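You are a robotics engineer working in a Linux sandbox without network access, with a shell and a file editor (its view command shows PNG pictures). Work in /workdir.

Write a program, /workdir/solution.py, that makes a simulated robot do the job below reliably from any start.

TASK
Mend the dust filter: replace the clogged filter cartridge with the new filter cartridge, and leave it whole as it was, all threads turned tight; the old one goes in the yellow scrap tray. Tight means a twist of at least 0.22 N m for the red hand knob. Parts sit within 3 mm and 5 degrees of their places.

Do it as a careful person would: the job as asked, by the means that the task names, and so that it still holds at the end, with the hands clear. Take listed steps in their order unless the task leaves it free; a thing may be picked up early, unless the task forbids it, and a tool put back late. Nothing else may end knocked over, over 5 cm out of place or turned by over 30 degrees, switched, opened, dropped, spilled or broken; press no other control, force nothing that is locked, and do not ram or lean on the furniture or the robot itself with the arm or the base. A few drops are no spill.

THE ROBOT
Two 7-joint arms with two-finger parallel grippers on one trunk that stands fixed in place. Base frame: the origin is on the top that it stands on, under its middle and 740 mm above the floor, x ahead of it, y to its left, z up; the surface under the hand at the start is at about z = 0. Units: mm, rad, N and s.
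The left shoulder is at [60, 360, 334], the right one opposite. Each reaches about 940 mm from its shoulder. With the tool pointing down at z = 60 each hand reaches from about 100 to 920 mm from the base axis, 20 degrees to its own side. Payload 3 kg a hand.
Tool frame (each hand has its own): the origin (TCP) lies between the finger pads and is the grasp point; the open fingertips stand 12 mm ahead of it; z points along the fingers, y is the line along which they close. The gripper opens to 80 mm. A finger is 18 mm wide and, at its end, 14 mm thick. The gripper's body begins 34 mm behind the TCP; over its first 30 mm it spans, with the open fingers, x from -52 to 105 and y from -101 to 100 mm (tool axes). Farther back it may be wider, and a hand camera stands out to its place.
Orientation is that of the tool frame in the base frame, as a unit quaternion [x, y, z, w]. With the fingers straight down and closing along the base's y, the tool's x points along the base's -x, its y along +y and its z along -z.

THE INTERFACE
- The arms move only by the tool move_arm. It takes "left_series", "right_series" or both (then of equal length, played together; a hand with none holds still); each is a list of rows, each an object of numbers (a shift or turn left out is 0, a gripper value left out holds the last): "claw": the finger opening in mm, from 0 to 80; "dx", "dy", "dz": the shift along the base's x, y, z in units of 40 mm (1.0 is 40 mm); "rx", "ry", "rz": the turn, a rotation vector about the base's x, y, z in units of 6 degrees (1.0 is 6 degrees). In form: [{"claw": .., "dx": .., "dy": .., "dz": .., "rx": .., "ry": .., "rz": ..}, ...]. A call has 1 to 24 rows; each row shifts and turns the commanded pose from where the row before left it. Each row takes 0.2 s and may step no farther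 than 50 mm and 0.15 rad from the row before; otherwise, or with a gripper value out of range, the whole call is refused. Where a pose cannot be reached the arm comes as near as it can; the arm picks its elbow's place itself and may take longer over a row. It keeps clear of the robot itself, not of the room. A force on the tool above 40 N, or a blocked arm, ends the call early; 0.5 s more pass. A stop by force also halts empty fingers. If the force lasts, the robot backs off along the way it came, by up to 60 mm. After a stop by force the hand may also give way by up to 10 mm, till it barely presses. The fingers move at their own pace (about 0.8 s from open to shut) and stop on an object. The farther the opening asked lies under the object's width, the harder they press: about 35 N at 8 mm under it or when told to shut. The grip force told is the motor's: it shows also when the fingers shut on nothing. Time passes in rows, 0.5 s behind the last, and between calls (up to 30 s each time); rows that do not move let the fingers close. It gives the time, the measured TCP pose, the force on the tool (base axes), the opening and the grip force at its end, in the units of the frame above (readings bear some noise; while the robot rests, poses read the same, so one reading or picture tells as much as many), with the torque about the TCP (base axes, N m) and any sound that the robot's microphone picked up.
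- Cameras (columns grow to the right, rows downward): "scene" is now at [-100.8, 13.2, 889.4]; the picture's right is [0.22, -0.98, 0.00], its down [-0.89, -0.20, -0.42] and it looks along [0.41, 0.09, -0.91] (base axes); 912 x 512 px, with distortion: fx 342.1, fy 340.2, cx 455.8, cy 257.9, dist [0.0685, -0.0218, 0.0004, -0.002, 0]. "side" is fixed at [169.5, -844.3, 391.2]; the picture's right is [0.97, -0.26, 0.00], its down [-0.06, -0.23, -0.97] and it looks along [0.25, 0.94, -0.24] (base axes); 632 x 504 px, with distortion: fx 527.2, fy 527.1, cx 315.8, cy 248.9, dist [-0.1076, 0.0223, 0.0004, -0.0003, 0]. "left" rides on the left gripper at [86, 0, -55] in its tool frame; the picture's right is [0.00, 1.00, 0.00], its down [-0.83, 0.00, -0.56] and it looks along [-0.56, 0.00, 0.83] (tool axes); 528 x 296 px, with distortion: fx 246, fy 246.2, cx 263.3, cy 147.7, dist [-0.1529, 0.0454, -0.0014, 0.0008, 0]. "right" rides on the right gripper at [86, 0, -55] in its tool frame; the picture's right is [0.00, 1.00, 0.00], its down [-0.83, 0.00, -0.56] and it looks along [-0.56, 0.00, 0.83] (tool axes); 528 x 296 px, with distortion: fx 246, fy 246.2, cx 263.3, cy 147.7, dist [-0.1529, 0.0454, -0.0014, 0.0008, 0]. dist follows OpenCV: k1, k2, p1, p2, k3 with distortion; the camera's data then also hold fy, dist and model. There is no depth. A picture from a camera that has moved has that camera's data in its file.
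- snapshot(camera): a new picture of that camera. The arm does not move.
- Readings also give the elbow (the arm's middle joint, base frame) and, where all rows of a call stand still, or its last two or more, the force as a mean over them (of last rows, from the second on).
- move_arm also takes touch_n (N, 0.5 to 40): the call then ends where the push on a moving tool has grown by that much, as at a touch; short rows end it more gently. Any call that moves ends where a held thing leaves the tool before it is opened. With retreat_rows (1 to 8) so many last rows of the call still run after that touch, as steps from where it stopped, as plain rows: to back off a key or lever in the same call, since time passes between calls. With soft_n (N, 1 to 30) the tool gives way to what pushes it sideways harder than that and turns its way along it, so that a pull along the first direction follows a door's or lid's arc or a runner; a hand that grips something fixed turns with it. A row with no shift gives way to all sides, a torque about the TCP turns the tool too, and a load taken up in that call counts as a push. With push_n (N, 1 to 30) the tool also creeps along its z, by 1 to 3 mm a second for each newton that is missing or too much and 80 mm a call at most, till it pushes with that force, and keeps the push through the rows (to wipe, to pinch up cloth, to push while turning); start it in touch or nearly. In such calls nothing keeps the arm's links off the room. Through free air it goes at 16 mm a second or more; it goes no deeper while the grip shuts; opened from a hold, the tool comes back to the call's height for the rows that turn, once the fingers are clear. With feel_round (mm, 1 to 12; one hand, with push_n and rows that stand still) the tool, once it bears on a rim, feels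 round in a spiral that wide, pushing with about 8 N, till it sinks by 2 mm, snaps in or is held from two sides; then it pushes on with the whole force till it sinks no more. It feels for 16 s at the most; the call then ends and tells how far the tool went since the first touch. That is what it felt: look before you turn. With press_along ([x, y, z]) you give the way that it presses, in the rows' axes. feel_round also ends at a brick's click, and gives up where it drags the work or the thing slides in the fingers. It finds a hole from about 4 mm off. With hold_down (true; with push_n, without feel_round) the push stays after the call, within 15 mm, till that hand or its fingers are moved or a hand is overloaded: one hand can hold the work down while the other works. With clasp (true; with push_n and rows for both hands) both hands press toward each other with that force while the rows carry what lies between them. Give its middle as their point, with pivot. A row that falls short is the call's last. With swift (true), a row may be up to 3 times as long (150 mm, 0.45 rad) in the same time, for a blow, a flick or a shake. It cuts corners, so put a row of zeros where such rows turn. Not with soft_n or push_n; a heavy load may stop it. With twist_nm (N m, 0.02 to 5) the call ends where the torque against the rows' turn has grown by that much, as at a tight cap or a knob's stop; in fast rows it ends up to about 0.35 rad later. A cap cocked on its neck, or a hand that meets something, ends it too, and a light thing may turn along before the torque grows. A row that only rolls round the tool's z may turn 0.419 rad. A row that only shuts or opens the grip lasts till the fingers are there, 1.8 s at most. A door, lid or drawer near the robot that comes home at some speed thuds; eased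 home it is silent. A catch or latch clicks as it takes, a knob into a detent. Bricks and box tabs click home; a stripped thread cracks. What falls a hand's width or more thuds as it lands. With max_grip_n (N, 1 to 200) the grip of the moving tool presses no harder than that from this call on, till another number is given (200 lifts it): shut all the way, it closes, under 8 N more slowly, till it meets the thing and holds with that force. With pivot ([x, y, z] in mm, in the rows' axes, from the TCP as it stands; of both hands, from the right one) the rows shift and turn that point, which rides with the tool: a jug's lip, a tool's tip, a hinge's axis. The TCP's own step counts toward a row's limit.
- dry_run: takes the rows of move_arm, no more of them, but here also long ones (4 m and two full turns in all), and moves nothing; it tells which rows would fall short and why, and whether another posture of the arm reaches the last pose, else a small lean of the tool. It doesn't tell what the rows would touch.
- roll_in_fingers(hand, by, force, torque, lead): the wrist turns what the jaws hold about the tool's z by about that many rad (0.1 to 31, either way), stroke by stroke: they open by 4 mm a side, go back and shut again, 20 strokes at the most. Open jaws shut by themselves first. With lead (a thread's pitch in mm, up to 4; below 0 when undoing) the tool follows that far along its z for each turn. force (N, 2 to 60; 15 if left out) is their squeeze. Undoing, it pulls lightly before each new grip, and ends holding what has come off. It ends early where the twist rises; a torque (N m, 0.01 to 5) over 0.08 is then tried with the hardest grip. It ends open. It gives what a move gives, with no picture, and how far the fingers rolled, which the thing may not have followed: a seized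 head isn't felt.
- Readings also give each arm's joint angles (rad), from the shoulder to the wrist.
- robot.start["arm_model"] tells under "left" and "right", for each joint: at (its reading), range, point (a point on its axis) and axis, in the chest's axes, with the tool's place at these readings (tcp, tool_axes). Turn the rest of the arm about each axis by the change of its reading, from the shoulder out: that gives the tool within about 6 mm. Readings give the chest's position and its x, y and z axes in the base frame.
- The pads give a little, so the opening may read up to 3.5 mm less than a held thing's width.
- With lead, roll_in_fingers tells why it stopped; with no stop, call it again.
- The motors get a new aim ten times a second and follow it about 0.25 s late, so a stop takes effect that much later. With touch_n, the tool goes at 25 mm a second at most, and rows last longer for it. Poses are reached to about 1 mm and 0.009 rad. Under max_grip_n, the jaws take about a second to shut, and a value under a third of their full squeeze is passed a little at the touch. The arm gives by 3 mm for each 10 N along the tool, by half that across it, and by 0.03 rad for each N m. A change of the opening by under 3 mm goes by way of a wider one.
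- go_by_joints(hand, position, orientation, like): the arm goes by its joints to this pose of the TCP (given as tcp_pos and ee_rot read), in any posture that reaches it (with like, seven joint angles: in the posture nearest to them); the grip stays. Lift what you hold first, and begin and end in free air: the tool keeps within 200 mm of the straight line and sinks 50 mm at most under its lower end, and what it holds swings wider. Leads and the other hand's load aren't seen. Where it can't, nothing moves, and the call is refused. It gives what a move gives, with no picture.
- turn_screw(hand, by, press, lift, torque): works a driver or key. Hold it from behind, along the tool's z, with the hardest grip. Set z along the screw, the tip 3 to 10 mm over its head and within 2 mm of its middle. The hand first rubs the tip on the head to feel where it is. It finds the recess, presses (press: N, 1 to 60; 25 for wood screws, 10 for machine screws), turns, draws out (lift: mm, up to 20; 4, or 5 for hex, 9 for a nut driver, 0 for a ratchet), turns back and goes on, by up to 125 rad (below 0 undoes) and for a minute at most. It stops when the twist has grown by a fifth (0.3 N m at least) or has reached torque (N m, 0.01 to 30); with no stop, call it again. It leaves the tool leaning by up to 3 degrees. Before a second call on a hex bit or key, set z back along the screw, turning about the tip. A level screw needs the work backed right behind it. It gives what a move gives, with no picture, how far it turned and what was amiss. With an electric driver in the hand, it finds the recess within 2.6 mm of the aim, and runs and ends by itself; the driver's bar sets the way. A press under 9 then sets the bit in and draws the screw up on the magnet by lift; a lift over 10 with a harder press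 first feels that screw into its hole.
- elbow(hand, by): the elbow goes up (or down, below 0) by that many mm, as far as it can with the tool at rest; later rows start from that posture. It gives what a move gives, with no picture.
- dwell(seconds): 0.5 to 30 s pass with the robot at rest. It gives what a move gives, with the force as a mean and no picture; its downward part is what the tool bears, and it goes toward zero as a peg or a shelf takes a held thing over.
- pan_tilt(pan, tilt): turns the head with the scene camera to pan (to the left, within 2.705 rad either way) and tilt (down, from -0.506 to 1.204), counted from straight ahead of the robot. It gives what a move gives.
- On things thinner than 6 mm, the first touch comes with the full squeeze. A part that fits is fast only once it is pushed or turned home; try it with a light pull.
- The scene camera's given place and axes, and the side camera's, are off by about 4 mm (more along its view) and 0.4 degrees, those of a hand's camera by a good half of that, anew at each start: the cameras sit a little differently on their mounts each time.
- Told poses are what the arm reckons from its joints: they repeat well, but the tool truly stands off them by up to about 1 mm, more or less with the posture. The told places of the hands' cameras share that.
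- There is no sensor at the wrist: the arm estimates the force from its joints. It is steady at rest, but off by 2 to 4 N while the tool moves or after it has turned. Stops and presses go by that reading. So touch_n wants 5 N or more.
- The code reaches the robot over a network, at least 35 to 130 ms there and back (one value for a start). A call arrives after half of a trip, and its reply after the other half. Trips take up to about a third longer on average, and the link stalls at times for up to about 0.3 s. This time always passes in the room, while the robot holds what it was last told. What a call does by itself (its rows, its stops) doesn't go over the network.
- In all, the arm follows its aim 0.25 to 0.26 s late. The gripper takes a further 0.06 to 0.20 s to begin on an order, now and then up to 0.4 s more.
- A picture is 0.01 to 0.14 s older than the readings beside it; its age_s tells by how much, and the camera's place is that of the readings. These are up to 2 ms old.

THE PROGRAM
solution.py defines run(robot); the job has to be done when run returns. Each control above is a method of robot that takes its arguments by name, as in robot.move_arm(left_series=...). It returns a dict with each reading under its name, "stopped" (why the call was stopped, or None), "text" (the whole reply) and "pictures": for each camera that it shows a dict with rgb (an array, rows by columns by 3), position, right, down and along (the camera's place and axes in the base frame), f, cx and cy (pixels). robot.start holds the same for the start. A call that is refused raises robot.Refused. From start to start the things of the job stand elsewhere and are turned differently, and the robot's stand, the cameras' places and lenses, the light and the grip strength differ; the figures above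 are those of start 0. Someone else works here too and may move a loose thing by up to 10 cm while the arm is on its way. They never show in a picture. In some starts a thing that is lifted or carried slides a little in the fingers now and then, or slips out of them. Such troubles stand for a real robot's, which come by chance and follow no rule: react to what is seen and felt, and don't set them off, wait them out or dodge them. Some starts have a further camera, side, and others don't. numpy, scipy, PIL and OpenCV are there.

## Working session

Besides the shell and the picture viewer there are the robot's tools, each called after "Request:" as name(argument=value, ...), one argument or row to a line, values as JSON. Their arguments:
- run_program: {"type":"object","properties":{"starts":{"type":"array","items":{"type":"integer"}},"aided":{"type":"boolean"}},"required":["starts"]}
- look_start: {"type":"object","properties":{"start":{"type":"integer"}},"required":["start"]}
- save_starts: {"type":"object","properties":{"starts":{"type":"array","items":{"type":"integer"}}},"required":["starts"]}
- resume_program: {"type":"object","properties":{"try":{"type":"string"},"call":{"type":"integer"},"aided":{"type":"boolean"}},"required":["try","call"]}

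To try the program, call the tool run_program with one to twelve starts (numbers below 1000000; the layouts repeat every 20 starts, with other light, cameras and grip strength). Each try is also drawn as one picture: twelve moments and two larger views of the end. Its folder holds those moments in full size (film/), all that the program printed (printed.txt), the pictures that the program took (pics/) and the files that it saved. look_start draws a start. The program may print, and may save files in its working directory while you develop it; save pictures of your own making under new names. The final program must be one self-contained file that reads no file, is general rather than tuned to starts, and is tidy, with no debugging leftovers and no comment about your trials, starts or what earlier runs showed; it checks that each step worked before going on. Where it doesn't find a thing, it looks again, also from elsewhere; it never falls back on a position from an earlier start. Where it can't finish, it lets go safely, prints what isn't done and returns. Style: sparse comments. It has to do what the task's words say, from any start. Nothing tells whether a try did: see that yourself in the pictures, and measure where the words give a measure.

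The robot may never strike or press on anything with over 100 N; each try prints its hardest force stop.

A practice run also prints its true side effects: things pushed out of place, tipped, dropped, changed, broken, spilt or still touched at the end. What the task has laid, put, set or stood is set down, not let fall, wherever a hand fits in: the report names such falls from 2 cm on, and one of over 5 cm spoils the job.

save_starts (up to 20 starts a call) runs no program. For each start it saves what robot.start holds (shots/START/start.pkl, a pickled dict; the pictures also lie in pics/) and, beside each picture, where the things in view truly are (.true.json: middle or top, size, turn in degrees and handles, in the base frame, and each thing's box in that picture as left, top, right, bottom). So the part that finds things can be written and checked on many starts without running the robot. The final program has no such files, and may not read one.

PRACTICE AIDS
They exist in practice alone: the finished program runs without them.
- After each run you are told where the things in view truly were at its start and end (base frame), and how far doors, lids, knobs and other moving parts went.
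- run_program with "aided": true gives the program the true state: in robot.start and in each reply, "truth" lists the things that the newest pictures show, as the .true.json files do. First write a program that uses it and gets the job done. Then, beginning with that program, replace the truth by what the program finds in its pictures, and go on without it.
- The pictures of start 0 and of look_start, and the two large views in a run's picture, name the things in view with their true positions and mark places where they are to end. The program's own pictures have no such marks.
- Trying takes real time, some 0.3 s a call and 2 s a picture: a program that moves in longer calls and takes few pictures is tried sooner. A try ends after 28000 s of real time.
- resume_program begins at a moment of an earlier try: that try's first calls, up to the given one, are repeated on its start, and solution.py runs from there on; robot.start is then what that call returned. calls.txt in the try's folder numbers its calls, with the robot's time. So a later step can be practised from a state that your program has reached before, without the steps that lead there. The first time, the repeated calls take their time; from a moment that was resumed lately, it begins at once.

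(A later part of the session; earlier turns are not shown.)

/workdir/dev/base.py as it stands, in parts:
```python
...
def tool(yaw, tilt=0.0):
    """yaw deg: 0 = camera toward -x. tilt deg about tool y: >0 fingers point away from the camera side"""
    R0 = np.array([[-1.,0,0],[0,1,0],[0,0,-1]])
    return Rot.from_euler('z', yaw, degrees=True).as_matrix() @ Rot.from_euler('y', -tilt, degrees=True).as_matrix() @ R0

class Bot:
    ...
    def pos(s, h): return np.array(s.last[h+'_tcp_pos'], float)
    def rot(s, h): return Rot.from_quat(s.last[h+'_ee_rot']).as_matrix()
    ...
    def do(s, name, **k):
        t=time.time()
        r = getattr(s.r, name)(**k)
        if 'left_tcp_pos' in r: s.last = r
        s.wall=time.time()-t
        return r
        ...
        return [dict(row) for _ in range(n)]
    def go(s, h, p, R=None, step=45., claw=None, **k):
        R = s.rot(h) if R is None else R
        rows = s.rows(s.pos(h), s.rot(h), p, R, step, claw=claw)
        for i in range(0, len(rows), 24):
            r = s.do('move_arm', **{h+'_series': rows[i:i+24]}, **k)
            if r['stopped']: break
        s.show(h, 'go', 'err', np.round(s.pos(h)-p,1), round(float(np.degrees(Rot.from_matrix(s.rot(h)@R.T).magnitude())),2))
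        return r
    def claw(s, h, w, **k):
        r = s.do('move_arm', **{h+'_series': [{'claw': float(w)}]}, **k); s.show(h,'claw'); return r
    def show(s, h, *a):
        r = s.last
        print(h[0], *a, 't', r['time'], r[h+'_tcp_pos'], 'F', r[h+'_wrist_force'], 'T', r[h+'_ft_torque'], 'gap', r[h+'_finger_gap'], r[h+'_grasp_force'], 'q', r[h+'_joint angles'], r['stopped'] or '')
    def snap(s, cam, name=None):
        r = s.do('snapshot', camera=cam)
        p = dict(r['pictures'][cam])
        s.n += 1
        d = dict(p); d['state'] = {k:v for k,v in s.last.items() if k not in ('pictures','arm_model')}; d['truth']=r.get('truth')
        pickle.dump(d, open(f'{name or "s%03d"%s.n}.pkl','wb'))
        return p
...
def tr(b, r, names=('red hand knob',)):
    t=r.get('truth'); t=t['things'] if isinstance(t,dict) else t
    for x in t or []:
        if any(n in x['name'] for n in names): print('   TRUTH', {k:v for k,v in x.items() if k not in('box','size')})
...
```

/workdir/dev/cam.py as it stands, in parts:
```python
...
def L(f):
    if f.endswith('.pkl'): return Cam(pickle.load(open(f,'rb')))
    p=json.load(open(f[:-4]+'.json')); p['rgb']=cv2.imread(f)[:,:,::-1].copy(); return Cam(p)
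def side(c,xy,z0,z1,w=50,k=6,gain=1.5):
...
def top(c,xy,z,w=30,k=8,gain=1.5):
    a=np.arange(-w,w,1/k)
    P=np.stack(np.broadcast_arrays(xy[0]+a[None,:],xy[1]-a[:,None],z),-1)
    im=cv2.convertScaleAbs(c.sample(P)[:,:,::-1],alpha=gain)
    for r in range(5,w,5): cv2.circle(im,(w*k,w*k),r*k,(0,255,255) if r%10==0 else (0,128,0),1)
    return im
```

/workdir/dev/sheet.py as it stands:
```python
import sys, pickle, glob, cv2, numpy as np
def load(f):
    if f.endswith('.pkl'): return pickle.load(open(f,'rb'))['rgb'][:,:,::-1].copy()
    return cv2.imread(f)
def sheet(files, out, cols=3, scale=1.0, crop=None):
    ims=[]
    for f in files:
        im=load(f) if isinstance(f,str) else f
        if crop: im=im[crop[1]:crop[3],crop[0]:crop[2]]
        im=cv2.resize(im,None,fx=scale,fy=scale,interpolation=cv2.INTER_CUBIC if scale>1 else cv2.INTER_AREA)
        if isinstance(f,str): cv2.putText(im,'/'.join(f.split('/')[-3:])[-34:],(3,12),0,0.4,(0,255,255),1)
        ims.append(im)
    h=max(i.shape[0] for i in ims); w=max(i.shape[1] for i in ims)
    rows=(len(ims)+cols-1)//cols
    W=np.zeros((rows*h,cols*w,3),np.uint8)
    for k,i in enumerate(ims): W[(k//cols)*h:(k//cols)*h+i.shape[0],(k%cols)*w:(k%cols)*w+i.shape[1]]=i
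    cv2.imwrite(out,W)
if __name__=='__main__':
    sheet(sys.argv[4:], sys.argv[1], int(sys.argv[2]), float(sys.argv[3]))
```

View /workdir/v/a.png

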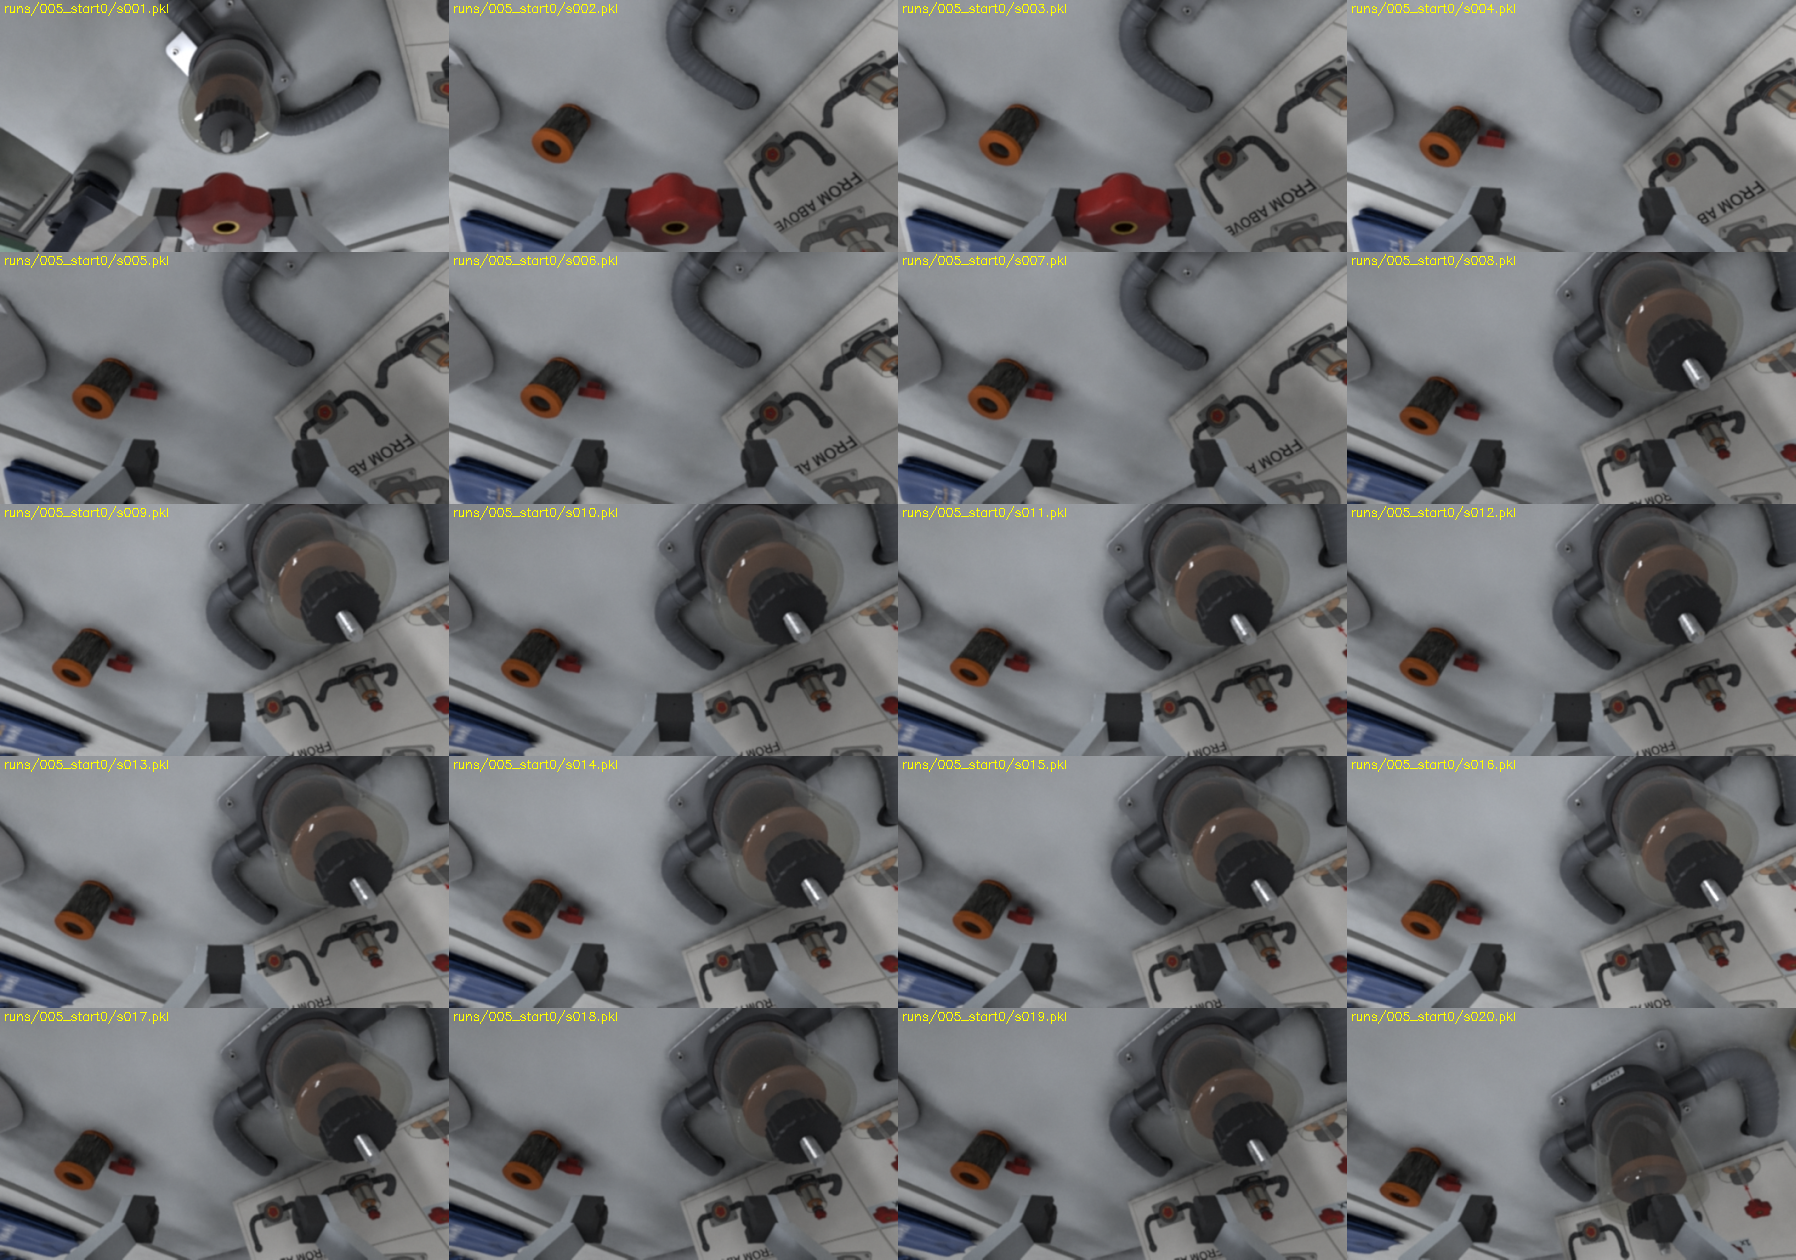

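```bash
cd /workdir
python3 - <<'EOF'
import re
s=open('dev/base.py').read()
a=s.index('    def go(s'); b=s.index('    def claw(s')
s=s[:a]+'''    def ang(s, h):
        R=s.rot(h); y=R[:,1]; yaw=math.degrees(math.atan2(-y[0],y[1]))
        q=s.last[h+'_joint angles']; p=s.pos(h); sg=1 if h=='right' else -1
        est=math.degrees(math.atan2(p[1]+360*sg,p[0]-60)-sg*q[6])
        yaw+=360*round((est-yaw)/360)
        z=Rot.from_euler('z',-yaw,degrees=True).apply(R[:,2])
        return yaw, math.degrees(math.atan2(z[0],-z[2]))
    def go(s, h, p, yaw=None, tilt=0, step=45., claw=None, turn=0.14, quiet=False, **k):
        y0,t0=s.ang(h); yaw=y0 if yaw is None else yaw
        p0=s.pos(h); p=np.array(p,float)
        n=max(1,math.ceil(np.linalg.norm(p-p0)/step), math.ceil(math.radians(math.hypot(yaw-y0,tilt-t0))/turn))
        rows=[]; R=s.rot(h)
        for i in range(1,n+1):
            Rn=tool(y0+(yaw-y0)*i/n, t0+(tilt-t0)*i/n)
            rows+=s.rows(np.zeros(3),R,(p-p0)/n,Rn,49.9,0.149,claw); R=Rn
        for i in range(0, len(rows), 24):
            r = s.do('move_arm', **{h+'_series': rows[i:i+24]}, **k)
            if r['stopped']: break
        if not quiet: s.show(h, 'go', np.round(s.ang(h),1))
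        if not r['stopped'] and not k and np.linalg.norm(s.pos(h)-p)>8: print(r['text']); raise RuntimeError('missed')
        return r
'''+s[b:]
s=s.replace("""'q', r[h+'_joint angles'], ""","""'q', np.round(r[h+'_joint angles'],1).tolist() if s.q else '', """).replace("s.n = 0","s.n = 0; s.q=False")
open('dev/base.py','w').write(s)
e=open('dev/e4.py').read()
e=re.sub(r'tool\((\d+)(,\d+)?\)',lambda m:m.group(1)+(m.group(2) or ''),e)
open('dev/e4.py','w').write(e)
EOF
cat dev/base.py dev/e4.py > solution.py
```

```text
(no output)
```

Request:
resume_program(
  try="004_start0",
  call=25,
  aided=true,
)

```text
start 0: the program crashed; ended at 281 s after 18 calls; force stops 0; side effects: none; picture: runs/006_start0/film.png
truly, at the start (base frame, mm): new filter cartridge middle [254.0, -293.0, 38.0], turned -88.0 degrees; filter bowl middle [327.0, 12.0, 94.0], turned -90.0 degrees; red hand knob middle [327.0, 11.0, 160.0], turned -90.0 degrees; clogged filter cartridge middle [327.0, 12.0, 78.0], turned -90.0 degrees; tray top [316.0, 268.0, 4.0], turned -107.0 degrees; leaflet middle [608.0, -29.0, 133.0], turned -91.0 degrees
truly, at the end (base frame, mm): new filter cartridge middle [254.0, -293.0, 38.0], turned -88.0 degrees; filter bowl middle [327.0, 12.0, 94.0], turned -90.0 degrees; red hand knob middle [381.0, -260.0, 12.0], turned 175.0 degrees; clogged filter cartridge middle [327.0, 12.0, 78.0], turned -90.0 degrees; tray top [316.0, 268.0, 4.0], turned -107.0 degrees; leaflet middle [608.0, -29.0, 133.0], turned -91.0 degrees; yellow scrap tray middle [316.0, 268.0, 18.0], turned -107.0 degrees
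': 175.0, 'tilt': 1, 'foot_top_z': [0.0, 25.0]}
r claw t 271.7 [380.0, -259.9, 18.8] F [0.9, -1.0, 0.2] T [0.28, 0.1, -0.1] gap 70.6 0.2 q  
r go [-0.3 -0. ] t 272.7 [380.1, -260.9, 69.5] F [1.0, 0.0, -2.6] T [0.15, 0.33, -0.14] gap 70.6 0.0 q  
   TRUTH {'name': 'red hand knob', 'centre': [381.0, -260.0, 12.0], 'yaw': 175.0, 'tilt': 0, 'foot_top_z': [0.0, 24.0]}
r go [0.3 0.1] t 274.8 [380.0, -258.9, 220.3] F [-0.5, 0.6, -2.0] T [0.01, -0.09, 0.01] gap 70.6 0.0 q  
r go [44.7 29.8] t 276.8 [266.6, -48.9, 199.7] F [0.0, -0.2, -2.2] T [0.14, -0.09, -0.19] gap 70.6 0.0 q  
r go [44.7 30. ] t 278.1 [267.5, -48.1, 149.8] F [0.4, -0.1, -1.8] T [0.21, 0.07, -0.11] gap 70.6 0.1 q  
r go [45.4 30.3] t 279.7 [268.1, -48.3, 201.0] F [-0.1, 0.0, -3.3] T [0.13, -0.25, -0.12] gap 70.6 0.0 q  
r go [22.7 15.3] t 281.2 [296.5, -18.5, 198.7] F [-0.8, -1.6, -1.3] T [0.34, 0.11, 0.04] gap 70.6 0.0 q  
time: 281.2
left_tcp_pos: [539.6, 242.4, 420.6]
left_ee_rot: [0.0, 1.0, 0.0, 0.0]
left_wrist_force: [-0.1, 0.5, 0.9]
left_ft_torque: [-0.07, 0.04, 0.08]
left_finger_gap: 79.9
left_grasp_force: 0.0
left_joint angles: [0.127, -0.213, 0.103, 2.077, 0.023, 1.276, 0.222]
left_elbow: [72.1, 350.2, 660.1]
right_tcp_pos: [296.5, -18.5, 198.7]
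right_ee_rot: [-0.195, 0.972, 0.027, 0.13]
right_wrist_force: [-0.8, -1.6, -1.3]
right_ft_torque: [0.34, 0.11, 0.04]
right_finger_gap: 70.6
right_grasp_force: 0.0
right_joint angles: [1.25, 0.155, -0.159, 2.225, 2.871, -0.572, -2.229]
right_elbow: [113.0, -241.0, 634.2]
right hand out of reach, approached as far as the arm can: row 4 (row 4: joint 5, 6 at its end (1 is at the shoulder); short by 7.0 mm and 0.07 rad)
right joints allow a turn about the tool's z of: [4.189, -1.396]
chest position: [0.1, -0.0, 334.0]
chest axes: [[1.0, 0.0001, 0.0], [-0.0001, 1.0, 0.0], [0.0, 0.0, 1.0]]
head pan, tilt: [0.22, 1.143]
Traceback (most recent call last):
  File "solution.py", line 87, in run
    b.go(h, c+[0,0,200], 0); b.snap(h)
    ~~~~^^^^^^^^^^^^^^^^^^^
  File "solution.py", line 47, in go
    if not r['stopped'] and not k and np.linalg.norm(s.pos(h)-p)>8: print(r['text']); raise RuntimeError('missed')
                                                                                      ^^^^^^^^^^^^^^^^^^^^^^^^^^^^
RuntimeError: missed
```

```bash
cd /workdir; d=$(ls -d runs/* | tail -1); head -22 $d/printed.txt | cut -c1-190; python3 dev/sheet.py v/a.png 4 0.85 $d/s0*.pkl
```

```text
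r go [ 0.5 -0. ] t 265.3 [380.9, -262.0, 219.9] F [1.7, 3.1, 3.6] T [-0.29, 0.11, 0.33] gap 41.6 33.9 q  
r go [0. 0.] t 267.4 [379.9, -259.4, 44.6] F [1.0, 2.6, 5.6] T [-0.31, 0.02, 0.5] gap 41.6 34.0 q  
r go [0. 0.] t 270.2 [380.0, -260.0, 18.8] F [0.9, -1.1, 0.7] T [0.3, 0.08, -0.11] gap 41.6 34.2 q  stopped in row 11 (right hand): the force on the tool changed by as much as was asked; the
   TRUTH {'name': 'red hand knob', 'centre': [381.0, -260.0, 12.0], 'yaw': 175.0, 'tilt': 1, 'foot_top_z': [0.0, 25.0]}
r claw t 271.7 [380.0, -259.9, 18.8] F [0.9, -1.0, 0.2] T [0.28, 0.1, -0.1] gap 70.6 0.2 q  
r go [-0.3 -0. ] t 272.7 [380.1, -260.9, 69.5] F [1.0, 0.0, -2.6] T [0.15, 0.33, -0.14] gap 70.6 0.0 q  
   TRUTH {'name': 'red hand knob', 'centre': [381.0, -260.0, 12.0], 'yaw': 175.0, 'tilt': 0, 'foot_top_z': [0.0, 24.0]}
r go [0.3 0.1] t 274.8 [380.0, -258.9, 220.3] F [-0.5, 0.6, -2.0] T [0.01, -0.09, 0.01] gap 70.6 0.0 q  
r go [44.7 29.8] t 276.8 [266.6, -48.9, 199.7] F [0.0, -0.2, -2.2] T [0.14, -0.09, -0.19] gap 70.6 0.0 q  
r go [44.7 30. ] t 278.1 [267.5, -48.1, 149.8] F [0.4, -0.1, -1.8] T [0.21, 0.07, -0.11] gap 70.6 0.1 q  
r go [45.4 30.3] t 279.7 [268.1, -48.3, 201.0] F [-0.1, 0.0, -3.3] T [0.13, -0.25, -0.12] gap 70.6 0.0 q  
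r go [22.7 15.3] t 281.2 [296.5, -18.5, 198.7] F [-0.8, -1.6, -1.3] T [0.34, 0.11, 0.04] gap 70.6 0.0 q  
time: 281.2
left_tcp_pos: [539.6, 242.4, 420.6]
left_ee_rot: [0.0, 1.0, 0.0, 0.0]
left_wrist_force: [-0.1, 0.5, 0.9]
left_ft_torque: [-0.07, 0.04, 0.08]
left_finger_gap: 79.9
left_grasp_force: 0.0
left_joint angles: [0.127, -0.213, 0.103, 2.077, 0.023, 1.276, 0.222]
left_elbow: [72.1, 350.2, 660.1]
right_tcp_pos: [296.5, -18.5, 198.7]
```

View /workdir/v/a.png

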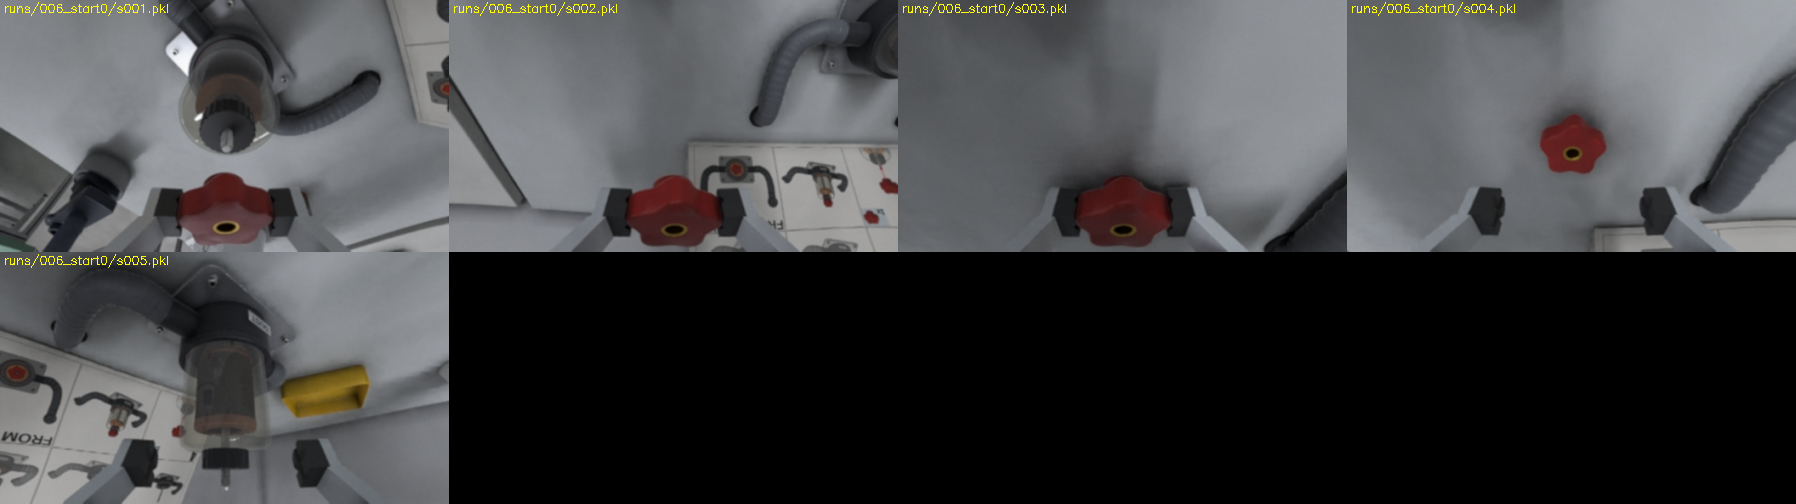

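```bash
cd /workdir; python3 -c "
import sys; sys.path.insert(0,'dev')
from cam import *; from sheet import sheet
a=L('runs/006_start0/s005.pkl')
def z(f,b,k): return cv2.convertScaleAbs(cv2.resize(cv2.imread(f)[b[1]:b[3],b[0]:b[2]],None,fx=k,fy=k,interpolation=cv2.INTER_CUBIC),alpha=1.3)
sheet([side(a,[327,12],100,185,45,6),z('shots/9/pics/000_scene.png',(560,90,850,330),2),z('shots/13/pics/000_scene.png',(630,80,912,320),2)],'v/a.png',3)
"; ls runs/006_start0/film; python3 -c "
import cv2;print(cv2.imread('/workdir/runs/006_start0/film.png').shape)"
```

```text
00_256s.png
01_256s.png
02_256s.png
03_270s.png
04_270s.png
05_270s.png
06_270s.png
07_270s.png
08_270s.png
09_281s.png
10_281s.png
11_281s.png
(1000, 1280, 3)
```

View /workdir/v/a.png

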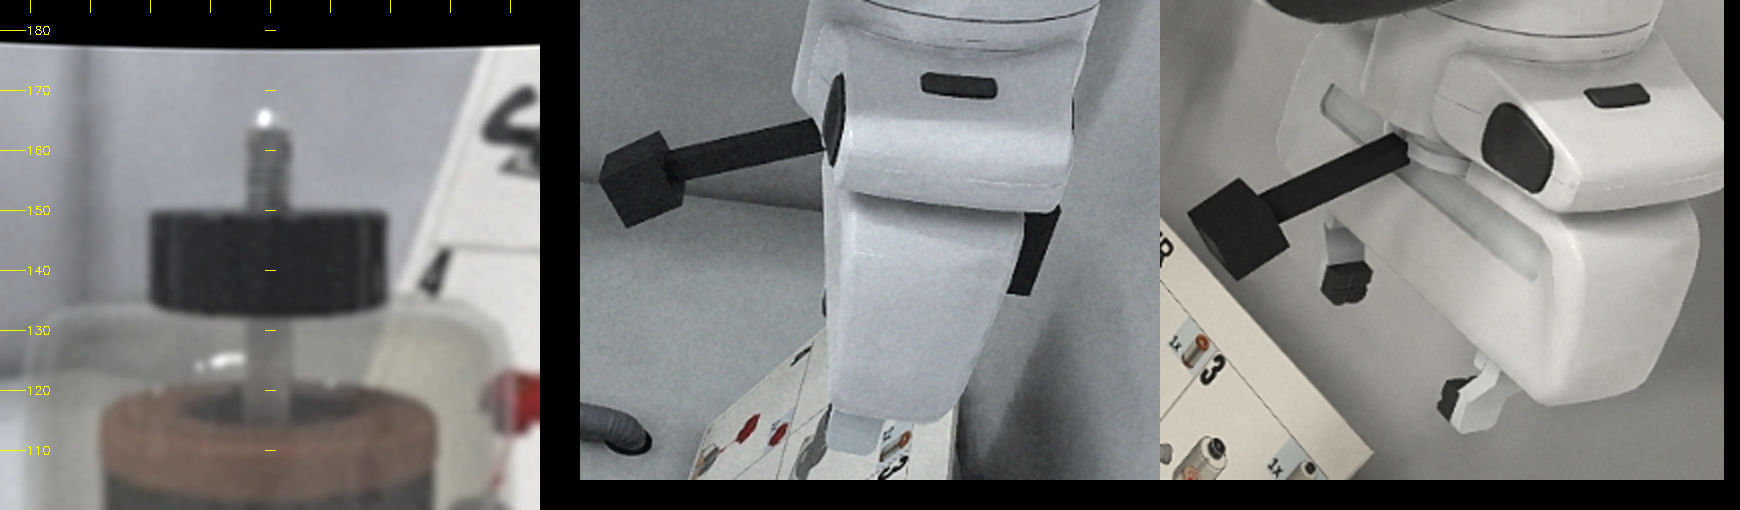

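```bash
cd /workdir
cat > dev/kin.py <<'EOF'
import pickle, numpy as np, sys
from scipy.spatial.transform import Rotation as Rot
from scipy.optimize import least_squares
sys.path.insert(0,'/workdir/dev')
from base import tool
M=pickle.load(open('/workdir/shots/0/start.pkl','rb'))['arm_model']
def rod(a,t):
    K=np.array([[0,-a[2],a[1]],[a[2],0,-a[0]],[-a[1],a[0],0]]); return np.eye(3)+np.sin(t)*K+(1-np.cos(t))*K@K
def fk(h,q):
    m=M[h]; R=np.eye(3); t=np.array([0,0,334.]); P=[];A=[]
    for i in range(7):
        a=np.array(m['axis'][i]); a=a/np.linalg.norm(a); p=np.array(m['point'][i])
        P.append(R@p+t); A.append(R@a)
        Ri=rod(a,q[i]-m['at'][i]); t=t+R@(p-Ri@p); R=R@Ri
    return R@np.array(m['tcp'])+t, R@np.array(m['tool_axes']).T, np.array(P), np.array(A)
def ik(h,p,R,q,it=30):
    lo,hi=np.array(M[h]['range']).T; q=np.array(q,float)
    for _ in range(it):
        t,Q,P,A=fk(h,q); e=np.r_[(p-t)/300,Rot.from_matrix(R@Q.T).as_rotvec()]
        J=np.vstack([np.cross(A,t-P).T/300,A.T])
        Ji=J.T@np.linalg.inv(J@J.T+1e-3*np.eye(6))
        dq=Ji@e; dq*=min(1,0.3/ (np.abs(dq).max()+1e-9))
        g=np.clip(lo+0.3-q,0,None)-np.clip(q-hi+0.3,0,None)
        q=np.clip(q+dq+0.3*(np.eye(7)-Ji@J)@g,lo,hi)
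        if np.linalg.norm(e)<1e-3: break
    return q,np.linalg.norm(e)
def path(h,p,yaw,tilt):
    q=np.array(M[h]['at']); p0=fk(h,q)[0]
    up=np.r_[p[:2],300]
    for s in np.linspace(0,1,8)[1:]: q,e=ik(h,p0+(up-p0)*s,tool(yaw*s,tilt*s),q)
    for s in np.linspace(0,1,5)[1:]: q,e=ik(h,up+(p-up)*s,tool(yaw,tilt),q)
    return q,e
if __name__=='__main__':
    np.set_printoptions(precision=2,suppress=True)
    for z in (18,68,100,146,290):
        for r in (200,230,260,290,320,350):
            q,e=path('right',np.array([60+r,-360,z]),0,0); print(z,r,q[[1,3,5]] if e<0.003 else 'X',end=' | ')
        print()
    for r in (150,200,260,350,450,550,700):
        print('r',r)
        for a in (-90,-60,-30,0,30,60,90,120):
            q,e=path('right',np.array([60+r,-360,68]),a,-55); print('   ',a,q, 'X' if e>0.003 else '', fk('right',q)[2][3].round())
EOF
python3 dev/kin.py
```

```text
18 200 X | 18 230 [ 0.42  3.04 -0.36] | 18 260 X | 18 290 [ 0.27  2.98 -0.12] | 18 320 [ 0.29  2.9  -0.05] | 18 350 [0.32 2.82 0.01] | 
68 200 X | 68 230 X | 68 260 X | 68 290 X | 68 320 [0.06 2.95 0.13] | 68 350 [0.11 2.86 0.17] | 
100 200 X | 100 230 X | 100 260 X | 100 290 X | 100 320 [-0.09  2.97  0.26] | 100 350 [-0.03  2.88  0.29] | 
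146 200 X | 146 230 X | 146 260 X | 146 290 X | 146 320 [-0.29  2.97  0.46] | 146 350 [-0.2   2.88  0.46] | 
290 200 X | 290 230 [-1.12  3.03  1.23] | 290 260 [-0.96  2.96  1.14] | 290 290 [-0.82  2.89  1.07] | 290 320 [-0.69  2.82  1.01] | 290 350 [-0.57  2.74  0.98] | 
r 150
    -90 [-0.64  0.08 -0.03  3.04  0.9   0.96  0.  ] X [ 144. -426.  643.]
    -60 [-0.01  0.15 -0.43  2.93  0.62  1.05 -0.01]  [ 181. -395.  635.]
    -30 [ 0.02  0.18 -0.24  2.86  0.31  1.08 -0.01]  [ 195. -377.  631.]
    0 [ 0.09  0.19 -0.09  2.83  0.02  1.09 -0.02]  [ 199. -354.  629.]
    30 [ 0.18  0.17  0.06  2.86 -0.27  1.07 -0.02]  [ 192. -331.  631.]
    60 [ 0.24  0.14  0.21  2.94 -0.59  1.03 -0.02]  [ 175. -314.  636.]
    90 [ 0.9   0.08 -0.22  3.04 -0.88  0.95 -0.02] X [ 140. -289.  643.]
    120 [-1.3  -0.71 -2.86  2.89 -2.86 -0.54 -3.14] X [ -32. -109.  522.]
r 200
    -90 [-0.21  0.14 -0.33  2.95  1.02  1.03  0.04]  [ 173. -411.  636.]
    -60 [-0.04  0.21 -0.34  2.81  0.66  1.11  0.04]  [ 201. -393.  627.]
    -30 [-0.    0.25 -0.19  2.71  0.33  1.15  0.02]  [ 216. -376.  620.]
    0 [ 0.08  0.26 -0.07  2.68  0.02  1.16 -0.02]  [ 221. -353.  618.]
    30 [ 0.16  0.24  0.04  2.71 -0.29  1.14 -0.05]  [ 213. -331.  621.]
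    60 [ 0.23  0.2   0.16  2.81 -0.63  1.09 -0.07]  [ 195. -315.  628.]
    90 [ 0.42  0.13  0.13  2.95 -1.    1.01 -0.05]  [ 168. -301.  637.]
    120 [ 2.12 -0.7  -1.79  3.04 -1.76  1.65 -0.01] X [ 243. -503.  564.]
r 260
    -90 [-0.03  0.22 -0.4   2.8   1.1   1.09  0.1 ]  [ 201. -396.  626.]
    -60 [-0.06  0.29 -0.26  2.64  0.69  1.17  0.1 ]  [ 224. -392.  614.]
    -30 [-0.02  0.34 -0.16  2.53  0.34  1.24  0.05]  [ 242. -376.  605.]
    0 [ 0.06  0.36 -0.06  2.49  0.02  1.26 -0.02]  [ 247. -353.  601.]
    30 [ 0.15  0.33  0.03  2.53 -0.3   1.22 -0.09]  [ 239. -330.  605.]
    60 [ 0.22  0.28  0.12  2.65 -0.66  1.15 -0.13]  [ 220. -315.  615.]
    90 [ 0.22  0.2   0.22  2.81 -1.08  1.06 -0.12]  [ 195. -311.  627.]
    120 [ 0.87  0.13 -0.38  2.98 -1.57  0.91 -0.06]  [ 158. -291.  638.]
r 350
    -90 [-0.07  0.33 -0.27  2.58  1.14  1.13  0.23]  [ 235. -395.  608.]
    -60 [-0.09  0.42 -0.19  2.38  0.71  1.27  0.2 ]  [ 261. -394.  589.]
    -30 [-0.04  0.49 -0.12  2.23  0.35  1.37  0.11]  [ 281. -378.  574.]
    0 [ 0.05  0.52 -0.05  2.18  0.02  1.41 -0.02]  [ 287. -353.  568.]
    30 [ 0.13  0.49  0.03  2.23 -0.31  1.36 -0.14]  [ 278. -329.  575.]
    60 [ 0.2   0.41  0.08  2.39 -0.67  1.24 -0.23]  [ 257. -313.  590.]
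    90 [ 0.21  0.32  0.14  2.58 -1.11  1.1  -0.24]  [ 230. -312.  609.]
    120 [ 0.13  0.23  0.2   2.76 -1.67  0.98 -0.19]  [ 207. -325.  624.]
r 450
    -90 [-0.11  0.47 -0.17  2.29  1.13  1.17  0.38]  [ 273. -399.  578.]
    -60 [-0.11  0.59 -0.14  2.05  0.71  1.38  0.32]  [ 301. -399.  551.]
    -30 [-0.06  0.69 -0.09  1.85  0.36  1.55  0.18]  [ 324. -382.  526.]
    0 [ 0.03  0.73 -0.03  1.77  0.02  1.61 -0.01]  [ 332. -355.  515.]
    30 [ 0.12  0.69  0.02  1.85 -0.32  1.53 -0.21]  [ 322. -327.  526.]
    60 [ 0.19  0.59  0.06  2.06 -0.68  1.36 -0.34]  [ 298. -310.  552.]
    90 [ 0.21  0.47  0.08  2.3  -1.1   1.14 -0.39]  [ 270. -309.  579.]
    120 [ 0.14  0.36  0.11  2.5  -1.66  0.94 -0.35]  [ 246. -325.  600.]
r 550
    -90 [-0.15  0.64 -0.11  1.97  1.1   1.21  0.54]  [ 311. -407.  538.]
    -60 [-0.14  0.8  -0.09  1.65  0.71  1.51  0.46]  [ 340. -408.  495.]
    -30 [-0.08  0.96 -0.06  1.34  0.36  1.77  0.27]  [ 364. -391.  449.]
    0 [ 0.01  1.03 -0.02  1.19  0.01  1.88 -0.01]  [ 374. -358.  426.]
    30 [ 0.12  0.96  0.02  1.34 -0.34  1.76 -0.29]  [ 363. -323.  449.]
    60 [ 0.19  0.8   0.04  1.65 -0.67  1.49 -0.47]  [ 339. -304.  495.]
    90 [ 0.21  0.64  0.04  1.97 -1.07  1.18 -0.55]  [ 309. -304.  538.]
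    120 [ 0.16  0.52  0.03  2.21 -1.6   0.9  -0.51]  [ 285. -321.  568.]
r 700
    -90 [-0.2   1.   -0.01  1.31  0.99  1.31  0.84]  [ 364. -423.  435.]
    -60 [-0.36  1.56  0.7   0.39  0.03  1.87  0.96] X [ 375. -422.  276.]
    -30 [-0.3   1.31  0.43  0.74  0.    1.94  0.56] X [ 380. -425.  344.]
    0 [ 0.    1.27 -0.    0.71  0.    2.07 -0.  ] X [ 386. -360.  349.]
    30 [ 0.31  1.31 -0.44  0.74  0.    1.94 -0.56] X [ 380. -295.  344.]
    60 [ 0.36  1.55 -0.71  0.4  -0.02  1.87 -0.96] X [ 375. -297.  277.]
    90 [ 0.23  1.   -0.02  1.32 -0.96  1.3  -0.85]  [ 363. -292.  435.]
    120 [ 0.19  0.81 -0.05  1.69 -1.41  0.85 -0.82]  [ 341. -311.  492.]
```

```bash
cd /workdir; tail -14 runs/006_start0/calls.txt | tr '\n' ';'; cat > dev/e5.py <<'EOF'
def run(robot):
    b = Bot(robot); h='right'
    c = np.array([327,12,0.])
    ALL=('bowl','cartridge')
    b.go(h, [380,-260,220], 0)
    b.go(h, c+[0,0,200], 60,claw=70); b.snap(h)
    b.go(h, c+[0,0,165], 60)
    b.go(h, c+[0,0,146], 60, step=5, touch_n=8); b.snap(h)
    b.claw(h,0); b.snap(h); b.do('dwell',seconds=0.5); b.show(h)
    b.go(h, c+[0,0,166], step=5); b.snap(h); b.do('dwell',seconds=0.5); b.show(h)
    b.go(h, c+[0,0,290], step=15); b.snap(h); tr(b, b.do('snapshot',camera='side'),ALL)
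    b.go(h, [190,-40,290]); b.snap(h)
    b.go(h, [190,-40,120])
    b.go(h, [190,-40,95], step=3, touch_n=6);b.snap(h)
    b.claw(h,70)
    b.go(h, [190,-40,150]); b.snap(h); tr(b, b.do('snapshot',camera='side'),ALL)
    b.go(h, [190,-40,260]); b.snap(h)
    b.go(h, [400,-360,350],0)
    h='left'; b.q=True
    r=robot.dry_run(left_series=[dict(dx=-5,dy=-3,dz=0),dict(dx=-6,dy=3,dz=-9)]); print(r['text'], list(r))
    r=robot.dry_run(left_series=[dict(dx=-1,dy=-3,dz=0)]); print(r['text'], list(r))
    b.go(h, c+[0,0,300], -60,-55,claw=80)
    b.go(h, c+[0,0,200], -60,-55); b.snap(h)
    b.go(h, c+[0,0,140], -60,-55); b.snap(h)
    b.go(h, c+[0,0,106], -60,-55, step=4, touch_n=8); b.snap(h)
    b.claw(h,0); b.snap(h);  b.do('dwell',seconds=0.5); b.show(h)
    b.go(h, c+[0,0,126], -60,-55, step=3); b.snap(h); b.do('dwell',seconds=0.5); b.show(h)
    b.go(h, c+[0,0,260], -60,-55, step=15); b.snap(h); tr(b, b.do('snapshot',camera='side'),ALL)
    b.go(h, [316,268,260], -30,-55); b.snap(h)
    b.go(h, [316,268,90], -30,-55); b.snap(h)
    b.go(h, [316,268,60], -30,-55, step=3, touch_n=6); b.snap(h)
    b.claw(h,80)
    b.go(h, [316,268,260], -30,-55); b.snap(h)
    b.go(h, c+[0,0,200], -60,-55); b.snap(h)
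    b.go(h, c+[0,0,200], -60,0); b.snap(h)
    b.go(h, c+[30,-52,150], -60,0); b.snap(h)
    b.go(h, c+[30,-52,300], -60,0)
    tr(b, b.do('snapshot',camera='side'),ALL)
    b.go(h, [400,360,350],0)
EOF
cat dev/base.py dev/e5.py > solution.py
```

```text
30 267.4 s move_arm;31 270.2 s move_arm;32 270.3 s snapshot;33 270.5 s snapshot;34 271.7 s move_arm;35 272.7 s move_arm;36 272.8 s snapshot;37 273.0 s snapshot;38 274.8 s move_arm;39 276.8 s move_arm;40 278.1 s move_arm;41 278.2 s snapshot;42 279.7 s move_arm;43 281.2 s move_arm;
```

Request:
resume_program(
  try="006_start0",
  call=37,
  aided=true,
)

```text
start 0: the program ran to its end; ended at 331 s after 63 calls; force stops 3, the hardest at 40 N; side effects: none; picture: runs/007_start0/film.png
truly, at the start (base frame, mm): new filter cartridge middle [254.0, -293.0, 38.0], turned -88.0 degrees; filter bowl middle [327.0, 12.0, 94.0], turned -90.0 degrees; red hand knob middle [327.0, 11.0, 160.0], turned -90.0 degrees; clogged filter cartridge middle [327.0, 12.0, 78.0], turned -90.0 degrees; tray top [316.0, 268.0, 4.0], turned -107.0 degrees; leaflet middle [608.0, -29.0, 133.0], turned -91.0 degrees
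truly, at the end (base frame, mm): new filter cartridge middle [254.0, -293.0, 38.0], turned -88.0 degrees; filter bowl middle [316.0, 269.0, 58.0], turned -62.0 degrees; red hand knob middle [379.0, -261.0, 12.0], turned 179.0 degrees; clogged filter cartridge middle [327.0, 12.0, 78.0], turned -90.0 degrees; yellow scrap tray middle [316.0, 268.0, 18.0], turned -107.0 degrees
, 1.7, 0.1] 
l go [-59.6 -54.8] t 312.4 [326.5, 12.7, 259.4] F [-1.7, -0.9, -1.6] T [0.14, -0.17, -0.45] gap 78.5 35.1 q [0.6, 0.4, 0.4, 1.8, -0.2, 1.9, 0.0] 
   TRUTH {'name': 'new filter cartridge', 'centre': [254.0, -293.0, 38.0], 'yaw': -88.0, 'tilt': 0, 'foot_top_z': [0.0, 75.0]}
   TRUTH {'name': 'filter bowl', 'centre': [326.0, 13.0, 230.0], 'yaw': -92.0, 'tilt': 0, 'foot_top_z': [176.0, 284.0]}
   TRUTH {'name': 'clogged filter cartridge', 'centre': [327.0, 12.0, 78.0], 'yaw': -90.0, 'tilt': 0, 'foot_top_z': [40.0, 115.0]}
l go [-30.2 -55.1] t 314.5 [315.5, 268.2, 259.8] F [-0.7, -1.2, -1.7] T [0.16, -0.03, -0.2] gap 78.5 34.8 q [0.2, -0.1, 0.2, 2.4, -0.1, 1.8, -0.1] 
l go [-30. -55.] t 316.0 [316.5, 268.0, 90.2] F [-1.1, -0.5, -3.3] T [0.15, 0.15, 0.03] gap 78.5 34.6 q [0.2, 0.3, 0.2, 2.5, -0.1, 1.3, 0.0] 
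l go [-30.  -54.9] t 317.4 [316.7, 268.1, 87.7] F [0.6, 0.1, 1.2] T [-0.16, -0.08, 0.02] gap 78.5 35.2 q [0.2, 0.3, 0.2, 2.5, -0.1, 1.3, 0.0] stopped in row 3 (left hand): the force on the tool changed by as much as was asked; the commanded pose now lies on the row's line, as far along as the tool got
l claw t 318.8 [316.7, 268.1, 87.7] F [0.5, 0.1, 0.8] T [-0.15, -0.03, -0.05] gap 79.9 0.0 q [0.2, 0.3, 0.2, 2.5, -0.1, 1.3, 0.0] 
l go [-30.  -54.6] t 320.2 [315.6, 268.3, 260.1] F [0.4, 0.4, 2.2] T [-0.13, -0.22, -0.24] gap 79.9 0.0 q [0.2, -0.1, 0.2, 2.4, -0.1, 1.8, -0.1] 
l go [-60.  -55.2] t 323.0 [327.1, 12.2, 199.9] F [0.0, 1.0, 2.2] T [-0.3, -0.16, -0.26] gap 79.9 0.0 q [0.6, 0.5, 0.4, 1.8, -0.2, 1.8, 0.1] 
l go [-60.1  -0.3] t 325.1 [327.3, 12.2, 200.4] F [-0.4, 0.5, 0.6] T [0.08, -0.09, -0.39] gap 79.9 0.1 q [0.4, -0.1, 0.5, 2.6, 0.1, 0.7, -0.2] 
l go [-60.   -0.2] t 326.4 [357.1, -40.0, 149.2] F [-0.5, -0.3, 0.7] T [0.14, -0.12, -0.31] gap 79.9 0.0 q [0.4, 0.2, 0.5, 2.4, -0.2, 0.6, -0.0] 
l go [-59.9   0.2] t 328.7 [356.4, -40.3, 300.6] F [0.3, 0.6, 0.5] T [0.12, -0.1, -0.53] gap 79.9 0.0 q [0.4, -0.1, 0.5, 2.3, 0.1, 1.0, -0.2] 
   TRUTH {'name': 'new filter cartridge', 'centre': [254.0, -293.0, 38.0], 'yaw': -88.0, 'tilt': 0, 'foot_top_z': [0.0, 75.0]}
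   TRUTH {'name': 'filter bowl', 'centre': [316.0, 269.0, 58.0], 'yaw': -62.0, 'tilt': 0, 'foot_top_z': [4.0, 112.0]}
   TRUTH {'name': 'clogged filter cartridge', 'centre': [327.0, 12.0, 78.0], 'yaw': -90.0, 'tilt': 0, 'foot_top_z': [40.0, 115.0]}
l go [-0.   0.1] t 331.4 [400.7, 359.6, 349.6] F [-0.9, 0.5, 0.2] T [0.1, 0.04, -0.16] gap 79.9 0.1 q [-0.0, -0.7, 0.0, 2.7, 0.0, 1.2, -0.0]
```

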